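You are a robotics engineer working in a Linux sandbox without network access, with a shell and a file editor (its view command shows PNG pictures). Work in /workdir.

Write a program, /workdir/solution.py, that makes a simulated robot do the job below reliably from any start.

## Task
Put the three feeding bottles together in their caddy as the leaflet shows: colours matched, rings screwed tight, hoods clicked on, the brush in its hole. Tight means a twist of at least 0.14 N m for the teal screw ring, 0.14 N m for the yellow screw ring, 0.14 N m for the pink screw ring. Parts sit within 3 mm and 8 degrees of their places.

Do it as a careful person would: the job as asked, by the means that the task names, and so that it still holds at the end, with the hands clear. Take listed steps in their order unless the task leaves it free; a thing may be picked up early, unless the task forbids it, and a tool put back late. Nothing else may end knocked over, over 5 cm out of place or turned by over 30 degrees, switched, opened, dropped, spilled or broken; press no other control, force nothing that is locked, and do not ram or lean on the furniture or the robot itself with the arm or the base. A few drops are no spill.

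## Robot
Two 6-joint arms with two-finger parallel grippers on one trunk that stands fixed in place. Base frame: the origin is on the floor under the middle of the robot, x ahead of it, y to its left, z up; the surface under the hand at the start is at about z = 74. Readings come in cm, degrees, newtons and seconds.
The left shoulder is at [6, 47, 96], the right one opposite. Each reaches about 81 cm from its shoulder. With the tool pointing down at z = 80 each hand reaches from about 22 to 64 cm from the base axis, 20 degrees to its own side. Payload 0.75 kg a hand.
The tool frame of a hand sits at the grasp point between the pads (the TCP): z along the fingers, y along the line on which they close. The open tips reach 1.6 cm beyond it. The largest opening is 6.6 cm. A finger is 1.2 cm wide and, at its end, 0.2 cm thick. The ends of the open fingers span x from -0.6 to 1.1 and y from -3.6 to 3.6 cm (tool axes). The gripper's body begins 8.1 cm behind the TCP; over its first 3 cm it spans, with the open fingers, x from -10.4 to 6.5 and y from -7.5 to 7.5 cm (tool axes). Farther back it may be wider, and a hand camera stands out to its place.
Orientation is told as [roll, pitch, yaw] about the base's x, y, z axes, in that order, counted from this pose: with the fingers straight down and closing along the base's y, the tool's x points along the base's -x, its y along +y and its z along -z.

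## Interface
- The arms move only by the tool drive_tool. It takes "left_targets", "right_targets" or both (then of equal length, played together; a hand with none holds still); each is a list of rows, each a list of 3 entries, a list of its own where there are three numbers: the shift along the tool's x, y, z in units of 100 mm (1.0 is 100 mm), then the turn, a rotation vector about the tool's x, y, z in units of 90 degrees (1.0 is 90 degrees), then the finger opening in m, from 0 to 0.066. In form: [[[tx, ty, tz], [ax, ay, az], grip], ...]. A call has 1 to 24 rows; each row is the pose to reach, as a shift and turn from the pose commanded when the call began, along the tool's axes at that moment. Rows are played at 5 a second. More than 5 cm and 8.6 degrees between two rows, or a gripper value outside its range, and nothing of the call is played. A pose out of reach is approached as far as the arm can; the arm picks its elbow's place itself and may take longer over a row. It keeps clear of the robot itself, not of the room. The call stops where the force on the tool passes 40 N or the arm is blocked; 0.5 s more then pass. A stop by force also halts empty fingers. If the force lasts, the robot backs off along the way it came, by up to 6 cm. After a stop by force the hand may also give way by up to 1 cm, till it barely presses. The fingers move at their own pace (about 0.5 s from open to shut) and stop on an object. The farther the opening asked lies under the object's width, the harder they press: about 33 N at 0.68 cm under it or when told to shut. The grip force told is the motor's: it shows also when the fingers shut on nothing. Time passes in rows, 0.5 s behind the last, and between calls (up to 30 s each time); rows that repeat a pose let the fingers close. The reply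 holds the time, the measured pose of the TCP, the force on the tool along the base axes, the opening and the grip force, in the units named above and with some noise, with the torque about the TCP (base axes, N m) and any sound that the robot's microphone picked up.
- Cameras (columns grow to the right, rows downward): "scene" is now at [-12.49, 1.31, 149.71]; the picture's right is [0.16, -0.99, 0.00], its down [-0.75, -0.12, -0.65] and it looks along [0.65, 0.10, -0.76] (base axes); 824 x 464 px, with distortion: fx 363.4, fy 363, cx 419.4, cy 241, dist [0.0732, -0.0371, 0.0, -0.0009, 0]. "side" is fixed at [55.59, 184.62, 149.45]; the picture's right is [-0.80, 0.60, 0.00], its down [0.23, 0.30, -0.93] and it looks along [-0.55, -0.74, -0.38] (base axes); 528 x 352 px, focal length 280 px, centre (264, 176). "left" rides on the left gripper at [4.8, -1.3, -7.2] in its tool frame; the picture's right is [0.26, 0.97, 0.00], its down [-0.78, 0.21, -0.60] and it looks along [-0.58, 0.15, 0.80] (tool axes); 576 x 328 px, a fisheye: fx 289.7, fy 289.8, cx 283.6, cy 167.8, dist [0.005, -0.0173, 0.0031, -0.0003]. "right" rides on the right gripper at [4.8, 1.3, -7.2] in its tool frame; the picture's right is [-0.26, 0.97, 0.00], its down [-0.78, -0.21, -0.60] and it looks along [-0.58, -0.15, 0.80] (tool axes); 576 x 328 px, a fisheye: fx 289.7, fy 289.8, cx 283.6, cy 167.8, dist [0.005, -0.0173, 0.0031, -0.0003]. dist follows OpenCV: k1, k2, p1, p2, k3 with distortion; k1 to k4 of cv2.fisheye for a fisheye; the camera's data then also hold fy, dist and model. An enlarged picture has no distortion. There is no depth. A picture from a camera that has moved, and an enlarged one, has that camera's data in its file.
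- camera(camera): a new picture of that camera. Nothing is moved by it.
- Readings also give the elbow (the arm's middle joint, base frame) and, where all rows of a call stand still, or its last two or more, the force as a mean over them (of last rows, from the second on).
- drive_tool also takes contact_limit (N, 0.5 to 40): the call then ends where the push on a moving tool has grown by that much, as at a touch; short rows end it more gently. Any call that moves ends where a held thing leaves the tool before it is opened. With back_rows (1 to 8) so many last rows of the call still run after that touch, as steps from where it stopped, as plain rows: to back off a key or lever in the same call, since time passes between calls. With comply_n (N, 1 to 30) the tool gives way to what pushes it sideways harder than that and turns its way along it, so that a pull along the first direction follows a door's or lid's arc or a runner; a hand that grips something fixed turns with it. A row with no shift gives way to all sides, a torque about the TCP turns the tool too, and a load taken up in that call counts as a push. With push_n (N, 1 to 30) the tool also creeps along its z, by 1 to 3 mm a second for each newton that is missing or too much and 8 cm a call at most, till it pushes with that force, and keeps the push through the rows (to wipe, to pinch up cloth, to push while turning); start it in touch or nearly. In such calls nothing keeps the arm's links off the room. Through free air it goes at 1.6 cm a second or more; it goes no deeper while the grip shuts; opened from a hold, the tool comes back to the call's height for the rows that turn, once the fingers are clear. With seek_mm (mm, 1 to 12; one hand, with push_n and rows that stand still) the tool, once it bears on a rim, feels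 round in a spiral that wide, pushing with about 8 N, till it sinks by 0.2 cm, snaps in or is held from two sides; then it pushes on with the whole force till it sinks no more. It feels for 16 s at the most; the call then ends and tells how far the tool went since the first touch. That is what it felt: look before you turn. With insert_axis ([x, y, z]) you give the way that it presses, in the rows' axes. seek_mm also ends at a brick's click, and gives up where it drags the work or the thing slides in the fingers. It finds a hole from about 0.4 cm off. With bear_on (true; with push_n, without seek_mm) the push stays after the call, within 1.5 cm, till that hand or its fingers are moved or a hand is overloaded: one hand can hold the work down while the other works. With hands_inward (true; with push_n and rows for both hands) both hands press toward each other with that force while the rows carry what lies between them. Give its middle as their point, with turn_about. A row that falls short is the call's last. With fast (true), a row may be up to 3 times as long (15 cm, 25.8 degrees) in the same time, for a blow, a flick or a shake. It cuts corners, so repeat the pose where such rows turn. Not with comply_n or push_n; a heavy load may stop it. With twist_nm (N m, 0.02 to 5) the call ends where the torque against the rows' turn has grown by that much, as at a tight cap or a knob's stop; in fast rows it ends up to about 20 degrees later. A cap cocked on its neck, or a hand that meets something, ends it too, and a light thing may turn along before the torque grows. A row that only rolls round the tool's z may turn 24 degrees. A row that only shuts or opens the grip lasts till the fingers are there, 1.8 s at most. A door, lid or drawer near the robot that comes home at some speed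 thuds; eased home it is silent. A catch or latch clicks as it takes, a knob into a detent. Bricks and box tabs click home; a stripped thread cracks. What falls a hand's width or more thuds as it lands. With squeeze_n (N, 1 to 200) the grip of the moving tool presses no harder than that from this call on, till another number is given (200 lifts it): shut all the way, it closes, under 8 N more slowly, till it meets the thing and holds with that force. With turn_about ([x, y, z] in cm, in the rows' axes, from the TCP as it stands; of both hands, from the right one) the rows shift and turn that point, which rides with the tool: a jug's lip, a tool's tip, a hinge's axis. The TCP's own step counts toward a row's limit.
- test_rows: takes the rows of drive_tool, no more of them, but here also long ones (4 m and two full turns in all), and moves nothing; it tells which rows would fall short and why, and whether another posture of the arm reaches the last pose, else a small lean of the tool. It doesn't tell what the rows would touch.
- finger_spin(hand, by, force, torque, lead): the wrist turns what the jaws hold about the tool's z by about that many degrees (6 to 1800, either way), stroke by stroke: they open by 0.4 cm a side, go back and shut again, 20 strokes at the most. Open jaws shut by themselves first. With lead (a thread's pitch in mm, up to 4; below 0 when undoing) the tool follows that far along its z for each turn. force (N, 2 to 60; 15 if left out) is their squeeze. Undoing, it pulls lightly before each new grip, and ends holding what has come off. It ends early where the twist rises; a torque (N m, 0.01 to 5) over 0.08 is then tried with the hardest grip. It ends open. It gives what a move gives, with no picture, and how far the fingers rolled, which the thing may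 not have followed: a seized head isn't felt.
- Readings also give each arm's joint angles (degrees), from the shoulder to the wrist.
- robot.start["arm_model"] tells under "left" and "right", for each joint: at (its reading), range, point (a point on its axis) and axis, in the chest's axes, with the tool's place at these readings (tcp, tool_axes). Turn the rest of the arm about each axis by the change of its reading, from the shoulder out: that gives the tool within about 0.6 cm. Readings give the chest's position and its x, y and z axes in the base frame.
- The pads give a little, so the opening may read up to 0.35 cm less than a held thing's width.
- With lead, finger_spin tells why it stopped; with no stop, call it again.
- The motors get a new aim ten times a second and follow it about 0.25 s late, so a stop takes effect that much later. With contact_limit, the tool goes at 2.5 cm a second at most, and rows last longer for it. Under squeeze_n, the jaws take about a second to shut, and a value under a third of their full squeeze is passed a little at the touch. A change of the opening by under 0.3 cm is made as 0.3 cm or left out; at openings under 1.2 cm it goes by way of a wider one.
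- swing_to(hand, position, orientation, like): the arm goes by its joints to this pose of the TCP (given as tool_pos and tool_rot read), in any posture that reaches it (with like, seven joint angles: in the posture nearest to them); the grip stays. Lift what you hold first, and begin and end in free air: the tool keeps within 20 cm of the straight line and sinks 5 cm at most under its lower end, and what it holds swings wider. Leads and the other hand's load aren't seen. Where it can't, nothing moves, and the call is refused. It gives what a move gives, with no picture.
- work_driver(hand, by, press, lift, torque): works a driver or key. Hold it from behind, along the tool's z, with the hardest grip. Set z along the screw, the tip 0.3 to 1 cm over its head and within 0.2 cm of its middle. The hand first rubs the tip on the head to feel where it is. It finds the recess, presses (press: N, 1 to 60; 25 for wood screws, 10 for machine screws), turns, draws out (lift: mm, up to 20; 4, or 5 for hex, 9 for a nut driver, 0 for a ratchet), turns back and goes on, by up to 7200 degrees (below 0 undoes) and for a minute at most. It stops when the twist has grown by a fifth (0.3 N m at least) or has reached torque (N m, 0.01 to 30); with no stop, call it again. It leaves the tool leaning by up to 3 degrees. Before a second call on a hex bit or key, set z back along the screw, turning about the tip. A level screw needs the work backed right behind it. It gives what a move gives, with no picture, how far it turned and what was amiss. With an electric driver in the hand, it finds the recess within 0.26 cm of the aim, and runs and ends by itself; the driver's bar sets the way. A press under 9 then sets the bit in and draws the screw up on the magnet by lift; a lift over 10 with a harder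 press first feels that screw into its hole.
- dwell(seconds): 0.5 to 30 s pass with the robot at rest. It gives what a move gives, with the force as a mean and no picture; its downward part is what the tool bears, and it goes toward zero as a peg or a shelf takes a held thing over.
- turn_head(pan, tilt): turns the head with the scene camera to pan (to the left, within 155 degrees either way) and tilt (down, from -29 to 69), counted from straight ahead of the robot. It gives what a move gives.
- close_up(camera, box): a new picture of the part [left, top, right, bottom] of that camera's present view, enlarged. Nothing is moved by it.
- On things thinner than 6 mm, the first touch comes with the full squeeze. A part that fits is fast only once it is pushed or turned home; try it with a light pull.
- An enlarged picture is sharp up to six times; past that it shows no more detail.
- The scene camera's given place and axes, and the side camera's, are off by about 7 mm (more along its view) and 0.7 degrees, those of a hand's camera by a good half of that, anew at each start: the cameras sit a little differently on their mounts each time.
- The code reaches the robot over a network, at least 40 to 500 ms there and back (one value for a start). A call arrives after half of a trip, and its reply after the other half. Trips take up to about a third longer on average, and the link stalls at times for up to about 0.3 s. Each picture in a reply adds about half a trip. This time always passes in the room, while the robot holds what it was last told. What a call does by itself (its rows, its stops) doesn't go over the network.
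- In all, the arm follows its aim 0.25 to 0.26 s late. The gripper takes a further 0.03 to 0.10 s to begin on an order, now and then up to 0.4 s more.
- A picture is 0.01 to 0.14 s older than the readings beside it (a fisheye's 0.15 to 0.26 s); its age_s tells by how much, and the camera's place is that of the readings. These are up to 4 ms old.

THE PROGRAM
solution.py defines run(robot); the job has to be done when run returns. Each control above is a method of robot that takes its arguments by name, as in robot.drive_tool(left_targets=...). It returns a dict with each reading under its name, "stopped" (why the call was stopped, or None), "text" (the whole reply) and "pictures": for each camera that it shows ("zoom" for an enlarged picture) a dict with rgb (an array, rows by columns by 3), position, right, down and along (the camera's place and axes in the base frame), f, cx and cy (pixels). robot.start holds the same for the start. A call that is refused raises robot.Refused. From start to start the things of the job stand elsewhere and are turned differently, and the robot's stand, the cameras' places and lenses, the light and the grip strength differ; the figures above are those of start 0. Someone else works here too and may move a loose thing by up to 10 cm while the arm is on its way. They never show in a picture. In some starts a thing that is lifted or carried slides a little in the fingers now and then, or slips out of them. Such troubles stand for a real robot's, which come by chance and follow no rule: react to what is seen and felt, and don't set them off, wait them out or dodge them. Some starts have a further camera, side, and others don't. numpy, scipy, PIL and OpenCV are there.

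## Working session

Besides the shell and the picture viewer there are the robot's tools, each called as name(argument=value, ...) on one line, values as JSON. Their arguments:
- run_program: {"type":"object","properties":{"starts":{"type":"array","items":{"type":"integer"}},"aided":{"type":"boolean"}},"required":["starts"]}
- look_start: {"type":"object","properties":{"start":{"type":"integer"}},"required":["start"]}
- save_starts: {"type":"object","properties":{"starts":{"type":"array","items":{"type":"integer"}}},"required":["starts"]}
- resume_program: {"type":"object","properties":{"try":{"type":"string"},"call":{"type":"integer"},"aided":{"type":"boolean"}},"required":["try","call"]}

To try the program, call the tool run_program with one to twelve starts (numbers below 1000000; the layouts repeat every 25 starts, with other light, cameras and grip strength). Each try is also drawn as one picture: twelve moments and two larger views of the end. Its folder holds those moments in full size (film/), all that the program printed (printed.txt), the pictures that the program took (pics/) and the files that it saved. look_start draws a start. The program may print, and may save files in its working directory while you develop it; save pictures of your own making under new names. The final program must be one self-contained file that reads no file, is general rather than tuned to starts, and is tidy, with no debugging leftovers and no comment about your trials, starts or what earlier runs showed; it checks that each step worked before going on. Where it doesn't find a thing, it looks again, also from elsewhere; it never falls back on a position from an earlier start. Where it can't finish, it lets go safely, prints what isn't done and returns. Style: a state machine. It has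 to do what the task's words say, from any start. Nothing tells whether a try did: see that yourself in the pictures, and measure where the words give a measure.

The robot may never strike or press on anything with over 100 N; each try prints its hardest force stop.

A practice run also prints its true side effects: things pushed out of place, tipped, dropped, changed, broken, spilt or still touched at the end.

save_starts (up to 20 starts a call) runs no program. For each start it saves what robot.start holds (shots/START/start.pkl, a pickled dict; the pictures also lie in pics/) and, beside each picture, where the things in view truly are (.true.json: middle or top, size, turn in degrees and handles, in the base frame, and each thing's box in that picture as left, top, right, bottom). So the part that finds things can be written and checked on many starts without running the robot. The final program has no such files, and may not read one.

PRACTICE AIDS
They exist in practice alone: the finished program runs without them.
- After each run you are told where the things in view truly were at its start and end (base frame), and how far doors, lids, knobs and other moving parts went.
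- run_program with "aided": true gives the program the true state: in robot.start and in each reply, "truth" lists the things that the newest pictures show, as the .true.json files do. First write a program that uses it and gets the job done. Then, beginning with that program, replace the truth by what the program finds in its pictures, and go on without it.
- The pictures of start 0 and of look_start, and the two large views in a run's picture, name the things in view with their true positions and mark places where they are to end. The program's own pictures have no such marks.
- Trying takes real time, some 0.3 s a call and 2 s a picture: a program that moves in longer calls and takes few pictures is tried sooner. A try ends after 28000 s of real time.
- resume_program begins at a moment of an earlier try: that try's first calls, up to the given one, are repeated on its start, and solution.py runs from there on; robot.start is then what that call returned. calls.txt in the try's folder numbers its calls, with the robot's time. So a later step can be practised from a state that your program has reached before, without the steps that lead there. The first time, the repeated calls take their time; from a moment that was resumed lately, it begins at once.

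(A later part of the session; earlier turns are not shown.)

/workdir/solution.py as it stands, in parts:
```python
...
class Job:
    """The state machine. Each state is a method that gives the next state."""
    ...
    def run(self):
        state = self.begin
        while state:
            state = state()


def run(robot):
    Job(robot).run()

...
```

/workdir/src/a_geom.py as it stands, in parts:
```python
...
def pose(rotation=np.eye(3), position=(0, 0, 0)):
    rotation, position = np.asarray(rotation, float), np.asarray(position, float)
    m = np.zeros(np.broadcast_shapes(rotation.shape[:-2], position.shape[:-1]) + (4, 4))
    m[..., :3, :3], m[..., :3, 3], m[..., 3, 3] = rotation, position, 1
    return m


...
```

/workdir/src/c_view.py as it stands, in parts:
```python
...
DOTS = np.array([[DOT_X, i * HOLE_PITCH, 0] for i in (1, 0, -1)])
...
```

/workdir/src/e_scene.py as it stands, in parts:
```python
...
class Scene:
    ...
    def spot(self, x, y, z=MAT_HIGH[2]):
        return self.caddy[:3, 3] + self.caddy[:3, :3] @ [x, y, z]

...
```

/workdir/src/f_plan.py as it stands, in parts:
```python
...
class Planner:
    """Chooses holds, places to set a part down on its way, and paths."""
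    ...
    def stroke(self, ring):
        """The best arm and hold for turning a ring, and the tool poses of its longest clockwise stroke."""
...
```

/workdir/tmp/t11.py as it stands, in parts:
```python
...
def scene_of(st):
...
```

View /workdir/start0/pics/000_scene.png

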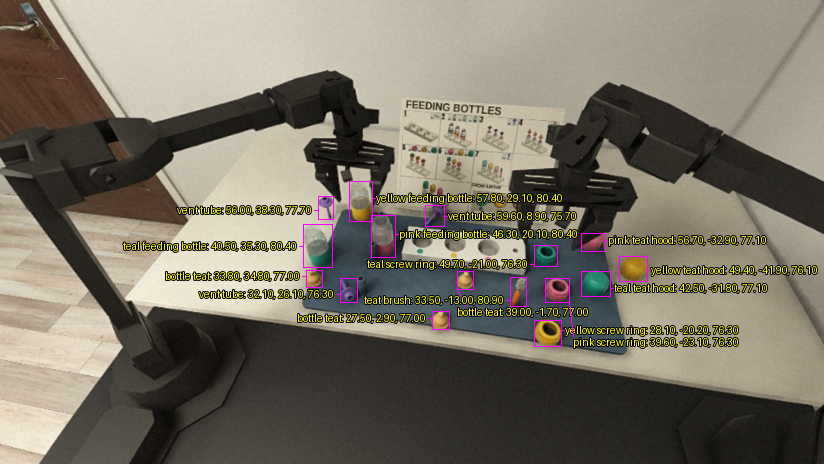

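```bash
cd /workdir && for r in 014 015; do python3 - <<EOF
s=open('runs/${r}_start0/solution.py').read()
i=s.index('def run(robot):\n    Job(robot).run()'); j=s.index('STATES=')
print(s[i:j])
EOF
cat runs/${r}_start0/notes.txt | cut -c1-230 | head -60; done; cat runs/015_start0/printed.txt | head -30
```

```text
def run(robot):
    Job(robot).run()

def tr(arm, name):
    t = [t for t in arm.reply['truth'] if t['name'] == name]
    return t and (t[0]['centre'], t[0]['yaw'], t[0]['tilt'])
def rep(self, tag, st=None):
    a = self.arm; r = a.reply; c = self.part.paint
    extra = [l for l in r['text'].split('\n') if ':' not in l[:26] and l.strip() and 'joints allow' not in l] + [str(r[k]) for k in r if 'sound' in k or 'heard' in k]
    R, B = tr(a, c + ' screw ring'), tr(a, c + ' feeding bottle')
    note(tag, R, B[1:], 'rel', (R[1] - B[1]) % 360, 'gap', a.gap, 'F', r[a.name + '_contact_force'], 'T', r[a.name + '_torque'], 'tool', (a.tool @ inverse(self.hold.tool))[:3, 3] - self.part.pose[:3, 3], st or '', extra or '')
class X(Job):
    def screw(self):
        ring = self.part
        TURNING_HOLDS[:] = holds_on(0.35, 2.0, 1.1, 5.16, [50], 0, play=1.0)[:1]
        self.arm, self.hold, tools = self.planner.stroke(ring)
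        arm = self.arm; note('stroke', arm.name, self.hold.slant, self.hold.roll, len(tools) * 5)
        arm.opening = self.hold.opening
        self.travel(arm, backed(tools[0], STANDOFF))
        self.slide(tools[0]); drop = 0
        for k in range(17):
            T = shifted(tools, -drop * UP); F = 10 if k < 3 else 16 if k < 15 else 20
            arm.settle(T[0], 0.1, 3)
            arm.grip(0, squeeze_n=200); rep(self, 'shut')
            q = arm.joints_for(T)[0]
            st = arm.follow([q[0]] * 3, press=np.linspace(F / 3, F, 3)); rep(self, ' pressed', st)
            st = arm.follow(q[1:], press=F); rep(self, ' turned', st)
            st = arm.follow([q[-1]] * 2, press=[F / 2, 2])
            drop = min(drop + 0.05, 0.6)
            arm.grip(self.hold.opening)
            arm.follow(arm.joints_for(shifted(tools, -drop * UP)[::-1])[0])
        self.slide(backed(arm.tool, STANDOFF)); self.look_at_part()
Job.screw = X.screw


[483 0s] STATE screw teal ring
[483 0s] stroke left 50 0 60
[489 872s] shut ([48.8, 10.2, 87.3], 73.0, 0) (146.0, 0) rel 287.0 gap 5.0 F [-0.4, 1.1, 1.6] T [0.06, 0.19, -0.2] tool [ 0.12 -0.1   0.09]  
[490 873s]  pressed ([48.7, 10.2, 87.3], 73.0, 0) (146.0, 0) rel 287.0 gap 5.0 F [0.1, -1.8, 12.2] T [-0.18, -0.18, 0.23] tool [ 0.09 -0.07  0.02]  
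[491 876s]  turned ([48.7, 10.2, 87.2], 18.0, 0) (145.0, 0) rel 233.0 gap 5.0 F [-5.9, 2.3, 12.7] T [-0.13, -0.11, 0.2] tool [ 0.17 -0.04 -0.03]  
[495 883s] shut ([48.8, 10.2, 87.3], 18.0, 0) (145.0, 0) rel 233.0 gap 5.03 F [6.0, -3.4, 0.1] T [0.01, 0.07, -0.09] tool [ 0.1   0.08 -0.01]  
[496 884s]  pressed ([48.7, 10.2, 87.2], 17.0, 0) (145.0, 0) rel 232.0 gap 5.03 F [-2.3, 2.4, 11.5] T [-0.17, -0.02, 0.11] tool [ 0.12  0.05 -0.08]  
[497 887s]  turned ([48.7, 10.2, 87.2], -37.0, 0) (144.0, 0) rel 179.0 gap 5.03 F [-6.4, 3.4, 12.1] T [-0.24, -0.03, 0.2] tool [ 0.22  0.06 -0.12]  
[501 895s] shut ([48.7, 10.3, 87.2], -38.0, 0) (144.0, 0) rel 178.0 gap 4.96 F [6.2, -2.7, 1.1] T [-0.02, 0.04, -0.09] tool [ 0.01  0.04 -0.05]  
[502 896s]  pressed ([48.6, 10.3, 87.2], -38.0, 0) (144.0, 0) rel 178.0 gap 4.96 F [-1.2, 0.7, 12.0] T [-0.3, -0.15, 0.18] tool [ 0.02  0.08 -0.13]  
[503 899s]  turned ([48.7, 10.3, 87.1], -92.0, 0) (143.0, 0) rel 125.0 gap 4.96 F [-6.3, 1.8, 12.8] T [-0.2, 0.02, 0.19] tool [ 0.16  0.04 -0.16]  
[507 906s] shut ([48.7, 10.3, 87.1], -92.0, 0) (144.0, 0) rel 124.0 gap 5.03 F [7.6, -4.5, 0.6] T [0.03, 0.04, -0.1] tool [ 0.04  0.   -0.12]  
[508 907s]  pressed ([48.6, 10.3, 87.1], -92.0, 0) (144.0, 0) rel 124.0 gap 5.03 F [0.0, -0.4, 19.2] T [-0.29, -0.01, 0.05] tool [ 0.05  0.06 -0.19]  
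[509 910s]  turned ([48.7, 10.3, 87.1], -146.0, 0) (143.0, 0) rel 71.0 gap 5.03 F [-7.7, 3.1, 19.0] T [-0.22, 0.05, 0.18] tool [ 0.15  0.03 -0.22]  
[513 917s] shut ([48.7, 10.3, 87.1], -147.0, 0) (143.0, 0) rel 70.0 gap 4.96 F [5.5, -2.9, -0.6] T [-0.08, 0.17, -0.14] tool [ 0.06  0.05 -0.1 ]  
[514 918s]  pressed ([48.7, 10.3, 87.1], -148.0, 0) (143.0, 0) rel 69.0 gap 4.96 F [-2.2, 0.7, 17.8] T [0.0, -0.05, 0.13] tool [ 0.08  0.07 -0.19]  
[515 921s]  turned ([48.7, 10.3, 87.0], 158.0, 0) (142.0, 0) rel 16.0 gap 4.96 F [-6.7, 3.3, 19.4] T [-0.24, 0.07, 0.23] tool [ 0.17  0.08 -0.23]  
[519 928s] shut ([48.6, 10.4, 87.1], 157.0, 0) (141.0, 0) rel 16.0 gap 5.03 F [5.7, -3.5, -0.1] T [-0.02, 0.03, -0.11] tool [ 0.02  0.08 -0.16]  
[520 930s]  pressed ([48.7, 10.4, 87.0], 157.0, 0) (141.0, 0) rel 16.0 gap 5.03 F [-1.8, 1.5, 17.7] T [-0.24, -0.03, 0.21] tool [ 0.12  0.05 -0.25]  
[521 932s]  turned ([48.7, 10.4, 87.0], 103.0, 0) (141.0, 0) rel 322.0 gap 5.03 F [-7.2, 3.4, 19.7] T [-0.22, 0.09, 0.18] tool [ 0.16  0.07 -0.31]  
[525 940s] shut ([48.6, 10.4, 87.0], 102.0, 0) (141.0, 0) rel 321.0 gap 5.0 F [6.8, -5.0, -0.2] T [0.01, -0.03, -0.06] tool [ 0.04  0.09 -0.2 ]  
[526 941s]  pressed ([48.7, 10.4, 87.0], 102.0, 0) (141.0, 0) rel 321.0 gap 5.0 F [-1.7, 0.3, 18.5] T [-0.01, 0.12, -0.01] tool [ 0.1   0.06 -0.28]  
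[527 944s]  turned ([48.7, 10.4, 86.9], 48.0, 0) (140.0, 0) rel 268.0 gap 4.96 F [-6.5, 2.8, 19.0] T [-0.13, 0.07, 0.21] tool [ 0.16  0.04 -0.33]  
[531 951s] shut ([48.6, 10.4, 87.0], 47.0, 0) (139.0, 0) rel 268.0 gap 5.0 F [5.8, -4.2, 0.9] T [0.04, -0.08, 0.1] tool [ 0.03  0.03 -0.23]  
[532 952s]  pressed ([48.6, 10.4, 86.9], 46.0, 0) (139.0, 0) rel 267.0 gap 5.0 F [-2.2, -0.2, 17.4] T [-0.11, 0.05, -0.04] tool [ 0.06  0.04 -0.32]  
[533 955s]  turned ([48.7, 10.4, 86.9], -8.0, 0) (139.0, 0) rel 213.0 gap 5.03 F [-7.9, 4.0, 20.0] T [-0.15, 0.07, 0.24] tool [ 0.1  -0.02 -0.37]  
[537 962s] shut ([48.7, 10.4, 86.9], -8.0, 0) (138.0, 0) rel 214.0 gap 5.0 F [7.3, -3.2, 0.6] T [-0.02, 0.08, -0.05] tool [ 0.06  0.05 -0.35]  
[538 964s]  pressed ([48.5, 10.4, 86.9], -8.0, 1) (139.0, 1) rel 213.0 gap 5.0 F [6.2, -3.4, 9.8] T [-0.28, 0.14, -0.22] tool [-0.06  0.11 -0.39]  
[539 967s]  turned ([48.7, 10.4, 86.8], -63.0, 0) (138.0, 0) rel 159.0 gap 5.0 F [-6.8, 3.2, 19.9] T [-0.17, 0.02, 0.22] tool [ 0.12  0.05 -0.49]  
[543 974s] shut ([48.5, 10.4, 86.9], -64.0, 0) (138.0, 0) rel 158.0 gap 5.0 F [4.3, -2.1, -0.6] T [-0.19, 0.08, -0.1] tool [-0.09  0.06 -0.36]  
[544 975s]  pressed ([48.7, 10.3, 86.8], -63.0, 0) (138.0, 0) rel 159.0 gap 5.0 F [-4.1, 2.2, 19.0] T [-0.36, 0.27, -0.16] tool [ 0.13  0.03 -0.42]  
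[545 978s]  turned ([48.7, 10.3, 86.8], -118.0, 0) (137.0, 0) rel 105.0 gap 5.0 F [-6.9, 2.4, 19.8] T [-0.17, 0.1, 0.24] tool [ 0.14  0.03 -0.46]  
[549 985s] shut ([48.6, 10.3, 86.9], -119.0, 0) (137.0, 0) rel 104.0 gap 5.03 F [5.6, -3.4, -0.2] T [0.03, 0.0, -0.06] tool [ 0.04 -0.08 -0.35]  
[550 986s]  pressed ([48.6, 10.3, 86.8], -119.0, 0) (137.0, 0) rel 104.0 gap 5.03 F [1.1, -0.3, 19.5] T [-0.11, 0.08, 0.03] tool [ 0.03 -0.02 -0.45]  
[551 989s]  turned ([48.7, 10.3, 86.8], -173.0, 0) (136.0, 0) rel 51.0 gap 5.03 F [-6.4, 2.9, 20.0] T [-0.15, 0.1, 0.18] tool [ 0.07 -0.04 -0.53]  
[555 997s] shut ([48.6, 10.3, 86.8], -174.0, 0) (136.0, 0) rel 50.0 gap 4.96 F [3.8, -1.6, 0.2] T [-0.06, 0.01, -0.01] tool [ 0.    0.04 -0.43]  
[556 998s]  pressed ([48.6, 10.4, 86.8], -174.0, 0) (136.0, 0) rel 50.0 gap 4.96 F [0.2, -0.9, 18.8] T [-0.28, -0.03, 0.1] tool [ 0.02  0.09 -0.51]  
[557 1001s]  turned ([48.7, 10.3, 86.7], 131.0, 0) (135.0, 0) rel 356.0 gap 4.96 F [-6.8, 4.1, 20.9] T [-0.14, 0.07, 0.22] tool [ 0.13  0.03 -0.56]  
[561 1008s] shut ([48.6, 10.3, 86.8], 131.0, 0) (136.0, 0) rel 355.0 gap 5.03 F [6.0, -4.6, 0.3] T [-0.03, 0.1, -0.08] tool [ 0.03  0.01 -0.54]  
[562 1009s]  pressed ([48.6, 10.4, 86.7], 131.0, 0) (136.0, 0) rel 355.0 gap 5.03 F [1.2, -0.7, 19.2] T [-0.16, 0.03, 0.12] tool [ 0.04  0.04 -0.61]  
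[563 1012s]  turned ([48.7, 10.3, 86.7], 77.0, 0) (135.0, 0) rel 302.0 gap 5.03 F [-6.6, 3.9, 18.7] T [-0.25, 0.07, 0.3] tool [ 0.14 -0.03 -0.67]  
[567 1020s] shut ([48.6, 10.3, 86.7], 76.0, 0) (134.0, 0) rel 302.0 gap 4.96 F [3.7, -1.8, 0.4] T [-0.04, 0.04, -0.03] tool [-0.    0.   -0.48]  
[568 1021s]  pressed ([48.6, 10.3, 86.7], 76.0, 0) (134.0, 0) rel 302.0 gap 4.96 F [-2.6, 0.8, 18.3] T [-0.29, -0.02, 0.1] tool [-0.    0.04 -0.56]  
[569 1024s]  turned ([48.7, 10.3, 86.7], 22.0, 0) (90.0, 0) rel 292.0 gap 4.96 F [-6.1, 3.9, 20.3] T [-0.31, 0.04, 0.36] tool [ 0.2   0.06 -0.58]  
[573 1031s] shut ([48.7, 10.3, 86.7], 21.0, 0) (89.0, 0) rel 292.0 gap 5.03 F [6.6, -3.1, -0.1] T [0.0, 0.04, -0.15] tool [ 0.08  0.03 -0.5 ]  
[574 1032s]  pressed ([48.7, 10.3, 86.7], 21.0, 0) (89.0, 0) rel 292.0 gap 5.03 F [2.7, -0.4, 20.5] T [-0.14, 0.27, -0.3] tool [ 0.09  0.02 -0.6 ]  
[575 1035s]  turned ([48.8, 10.4, 86.7], -33.0, 0) (35.0, 0) rel 292.0 gap 5.03 F [-6.3, 2.9, 19.6] T [-0.32, 0.09, 0.35] tool [ 0.21  0.05 -0.6 ]  
[579 1042s] shut ([48.7, 10.4, 86.7], -34.0, 0) (34.0, 0) rel 292.0 gap 4.96 F [6.8, -4.3, 0.0] T [-0.01, 0.05, -0.14] tool [ 0.1   0.06 -0.55]  
[580 1043s]  pressed ([48.6, 10.4, 86.7], -34.0, 0) (34.0, 0) rel 292.0 gap 4.96 F [-1.4, 1.9, 22.5] T [-0.41, 0.3, -0.16] tool [ 0.09  0.08 -0.64]  
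[581 1046s]  turned ([48.7, 10.3, 86.7], -88.0, 0) (-20.0, 0) rel 292.0 gap 4.96 F [-9.5, 4.2, 23.1] T [-0.35, 0.1, 0.46] tool [ 0.2   0.03 -0.66]  
[585 1053s] shut ([48.7, 10.4, 86.7], -89.0, 0) (-21.0, 0) rel 292.0 gap 5.03 F [5.0, -3.7, -0.3] T [0.06, -0.05, 0.07] tool [ 0.07  0.02 -0.54]  
[586 1054s]  pressed ([48.6, 10.4, 86.7], -89.0, 0) (-21.0, 0) rel 292.0 gap 5.03 F [1.2, -0.2, 22.5] T [-0.3, 0.16, -0.21] tool [ 0.05  0.06 -0.67]  
[587 1057s]  turned ([48.8, 10.4, 86.7], -141.0, 0) (-73.0, 0) rel 292.0 gap 5.0 F [-7.8, 3.9, 23.3] T [-0.29, 0.05, 0.41] tool [ 0.19  0.04 -0.77]  
def run(robot):
    Job(robot).run()

def tr(arm, name):
    t = [t for t in arm.reply['truth'] if t['name'] == name]
    return t and (t[0]['centre'], t[0]['yaw'], t[0]['tilt'])
def rep(self, tag, st=None):
    a = self.arm; r = a.reply; c = self.part.paint
    extra = [l for l in r['text'].split('\n') if ':' not in l[:26] and l.strip() and 'joints allow' not in l] + [str(r[k]) for k in r if 'sound' in k or 'heard' in k]
    R, B = tr(a, c + ' screw ring'), tr(a, c + ' feeding bottle')
    note(tag, R[0][2], R[1], B[2], 'rel', (R[1] - B[1]) % 360, 'Fz', r[a.name + '_contact_force'][2], 'Tz', r[a.name + '_torque'][2], 'defl', a.aim + a.slack(a.q)[0] - a.q, st or '')
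class X(Job):
    def screw(self):
        ring = self.part
        ring.pose = shifted(self.seat('ring', ring.hole), -0.6 * UP)
        self.arm, self.hold, tools = self.planner.stroke(ring)
        arm = self.arm; note('stroke', arm.name, self.hold.slant, self.hold.roll, len(tools) * 5)
        arm.opening = self.hold.opening
        self.travel(arm, backed(tools[0], STANDOFF))
        self.slide(tools[0]); tools = tools[:10]
        q = arm.joints_for(tools)[0]
        for F, tw in [(f, None) for f in (3, 6, 9, 12, 15, 18, 21, 24)] + [(15, 0.1), (15, 0.14), (15, 0.18), (21, .18), (21, 0.22), (21, 0.26)]:
            arm.settle(tools[0], 0.1, 3)
            arm.grip(0, squeeze_n=200)
            st = arm.follow([q[0]] * 3, press=np.linspace(F / 3, F, 3))
            if tw:
                st = arm.follow(q[1:], press=F, twist_nm=tw); rep(self, f'turned {F} {tw}', st)
            else:
                for k in (1, 4, 7):
                    st = arm.follow(q[k:k + 3], press=F); rep(self, f'turned {F}', st)
            if not st: arm.follow([q[-1]] * 2, press=[F / 2, 2])
            arm.grip(self.hold.opening)
            if st: arm.swing(tools[0])
            else: arm.follow(q[::-1])
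        self.slide(backed(arm.tool, STANDOFF)); self.look_at_part()
Job.screw = X.screw


[601 0s] STATE screw teal ring
[601 0s] stroke left 0 0 125
[606 1153s] turned 3 86.7 -58.0 0 rel 304.0 Fz 5.1 Tz 0.1 defl [-0.08  1.46 -0.21 -0.19  0.34 -0.81] 
[607 1154s] turned 3 86.7 -73.0 0 rel 304.0 Fz 3.8 Tz 0.08 defl [ 0.22  1.17  0.34 -0.08  0.03 -0.64] 
[608 1155s] turned 3 86.7 -88.0 0 rel 304.0 Fz 5.5 Tz 0.06 defl [ 0.25  1.08  0.47  0.1  -0.13 -0.56] 
[614 1165s] turned 6 86.7 -102.0 0 rel 304.0 Fz 11.3 Tz 0.2 defl [ 0.07  1.6   0.56  0.02 -0.08 -1.11] 
[615 1166s] turned 6 86.7 -117.0 0 rel 304.0 Fz 7.5 Tz 0.1 defl [ 0.32  1.92 -0.1  -0.09  0.49 -0.94] 
[616 1167s] turned 6 86.7 -133.0 0 rel 303.0 Fz 8.8 Tz 0.12 defl [ 0.21  1.71  0.32 -0.08  0.27 -0.96] 
[622 1177s] turned 9 86.7 -147.0 0 rel 304.0 Fz 10.8 Tz 0.11 defl [-0.12  1.99  0.56 -0.25  0.19 -1.01] 
[623 1178s] turned 9 86.7 -163.0 0 rel 303.0 Fz 10.6 Tz 0.15 defl [-0.12  1.84  0.87 -0.23 -0.09 -0.74] 
[624 1179s] turned 9 86.7 -177.0 0 rel 304.0 Fz 11.2 Tz 0.11 defl [-0.14  2.05  0.48 -0.23  0.12 -1.06] 
[630 1188s] turned 12 86.7 168.0 0 rel 302.0 Fz 13.9 Tz 0.16 defl [-0.12  2.23  1.1  -0.12  0.03 -1.11] 
[631 1190s] turned 12 86.7 153.0 0 rel 302.0 Fz 15.6 Tz 0.16 defl [-0.05  2.24  1.08 -0.21 -0.05 -1.14] 
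[632 1191s] turned 12 86.7 138.0 0 rel 302.0 Fz 14.8 Tz 0.17 defl [ 0.22  2.31  0.95 -0.22 -0.02 -1.16] 
[639 1202s] turned 15 86.7 123.0 0 rel 301.0 Fz 16.9 Tz 0.18 defl [-0.14  2.59  1.07  0.01  0.03 -1.11] 
[640 1203s] turned 15 86.7 109.0 0 rel 301.0 Fz 17.3 Tz 0.2 defl [-0.1   2.73  0.78 -0.07  0.21 -1.14] 
[641 1204s] turned 15 86.7 94.0 0 rel 298.0 Fz 15.7 Tz 0.14 defl [ 0.16  2.8   0.65 -0.08  0.35 -1.06] 
[647 1214s] turned 18 86.7 79.0 0 rel 296.0 Fz 21.1 Tz 0.27 defl [-0.13  3.15  1.15 -0.06  0.26 -1.71] 
[648 1215s] turned 18 86.7 64.0 0 rel 295.0 Fz 23.2 Tz 0.16 defl [-0.14  2.94  1.52 -0.15 -0.08 -1.34] 
[649 1216s] turned 18 86.7 49.0 0 rel 295.0 Fz 20.7 Tz 0.2 defl [-0.15  3.12  1.18 -0.15  0.09 -1.26] 
[656 1226s] turned 21 86.7 35.0 0 rel 295.0 Fz 20.3 Tz 0.28 defl [ 0.2   3.66  0.82 -0.12  0.58 -1.61] 
[657 1228s] turned 21 86.7 20.0 0 rel 295.0 Fz 21.8 Tz 0.27 defl [ 0.17  3.57  0.98 -0.02  0.48 -1.64] 
[658 1229s] turned 21 86.7 5.0 0 rel 295.0 Fz 21.0 Tz 0.21 defl [ 0.19  3.44  1.21 -0.01  0.28 -1.56] 
[665 1239s] turned 24 86.7 -6.0 0 rel 292.0 Fz 22.5 Tz 0.22 defl [ 0.27  3.66  1.45 -0.1   0.28 -1.71] 
[666 1240s] turned 24 86.7 -21.0 0 rel 292.0 Fz 22.6 Tz 0.3 defl [ 0.29  3.73  1.32 -0.08  0.41 -1.84] 
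[667 1241s] turned 24 86.7 -36.0 0 rel 292.0 Fz 21.4 Tz 0.26 defl [ 0.23  3.66  1.46  0.01  0.24 -1.96] 
[674 1253s] turned 15 0.1 86.7 -81.0 0 rel 292.0 Fz 16.3 Tz 0.19 defl [ 0.13  2.71  0.74 -0.18  0.35 -1.36] 
[681 1265s] turned 15 0.14 86.7 -110.0 0 rel 292.0 Fz 1.8 Tz 0.0 defl [0. 0. 0. 0. 0. 0.] stopped in row 7 (left hand): the torque grew by the amount asked; the commanded pose is now the measured one
[688 1276s] turned 15 0.18 86.7 -153.0 0 rel 292.0 Fz 17.1 Tz 0.22 defl [-0.01  2.64  1.28 -0.16 -0.04 -1.46] 
[696 1290s] turned 21 0.18 86.7 163.0 0 rel 292.0 Fz 2.0 Tz -0.03 defl [0. 0. 0. 0. 0. 0.] stopped in row 9 (left hand): the torque grew by the amount asked; the commanded pose is now the measured one
[703 1302s] turned 21 0.22 86.7 123.0 0 rel 287.0 Fz 2.8 Tz -0.02 defl [0. 0. 0. 0. 0. 0.] stopped in row 9 (left hand): the torque grew by the amount asked; the commanded pose is now the measured one
[709 1312s] turned 21 0.26 86.7 80.0 0 rel 287.0 Fz 21.9 Tz 0.24 defl [-0.13  3.45  1.29  0.14  0.16 -1.86] 
calls 715 time 1320 cpu 1 views 1
```

```bash
cd /workdir/tmp && export OMP_NUM_THREADS=1 OPENBLAS_NUM_THREADS=1 && cat > t20.py <<'EOF'
from t11 import *
for st in range(25):
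    sc,arms=scene_of(st);pl=Planner(sc,arms);out=[]
    for kind,h in (('bottle',-2.3),('vent',2.3),('teat',8.8),('ring',7.65)):
        for i,p in enumerate([p for p in sc.parts if p.kind==kind]): p.pose=pose(position=sc.spot(0,DOTS[i,1],h));p.seated=True
    for p in sc.parts:
        if p.kind=='ring':
            try: a,h,t=pl.stroke(p);out.append(f'{a.name[0]}{h.slant}{"r" if h.roll else ""}:{5*len(t)-5}')
            except Setback: out.append('FAIL')
    print(st,sc.caddy[:2,3].round(),*out)
EOF
time python3 t20.py
```

```text
0 [48.  2.] l0:120 l20:100 r10:120
1 [58.  7.] l20:120 l30:75 r40:70
2 [54. -8.] l40:90 r20:110 r0:120
3 [58.  6.] l20:115 l30:75 r40:70
4 [53.  7.] l0:120 l20:105 r40:105
5 [54. -3.] l30:110 r30:80 r20:120
6 [54.  2.] l20:120 l30:70 r30:110
7 [53.  2.] l20:120 l30:75 r20:110
8 [53.  2.] l20:120 l30:75 r30:120
9 [53.  2.] l20:120 l30:75 r30:120
10 [54.  1.] l20:120 l30:70 r20:110
11 [59.  2.] l40:120 l40:60 r40:95
12 [54.  2.] l20:120 l30:75 r30:120
13 [58. -8.] l40:50 r30:80 r20:120
14 [54. 12.] l0:120 l10:120 l30:80
15 [54.  2.] l20:120 l30:75 r30:120
16 [54.  2.] l20:120 l30:75 r30:120
17 [54.  7.] l10:120 l20:100 r40:105
18 [54. -8.] l40:95 r20:110 r0:120
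19 [54. 12.] l0:120 l10:120 l30:80
20 [54.  2.] l20:120 l30:75 r30:120
21 [54.  7.] l10:120 l20:100 r40:105
22 [54. -3.] l30:115 r30:80 r10:115
23 [58. 12.] l10:120 l30:100 l40:70
24 [54.  2.] l20:120 l30:75 r30:120
real	0m12.677s
user	0m11.775s
sys	0m0.257s
```

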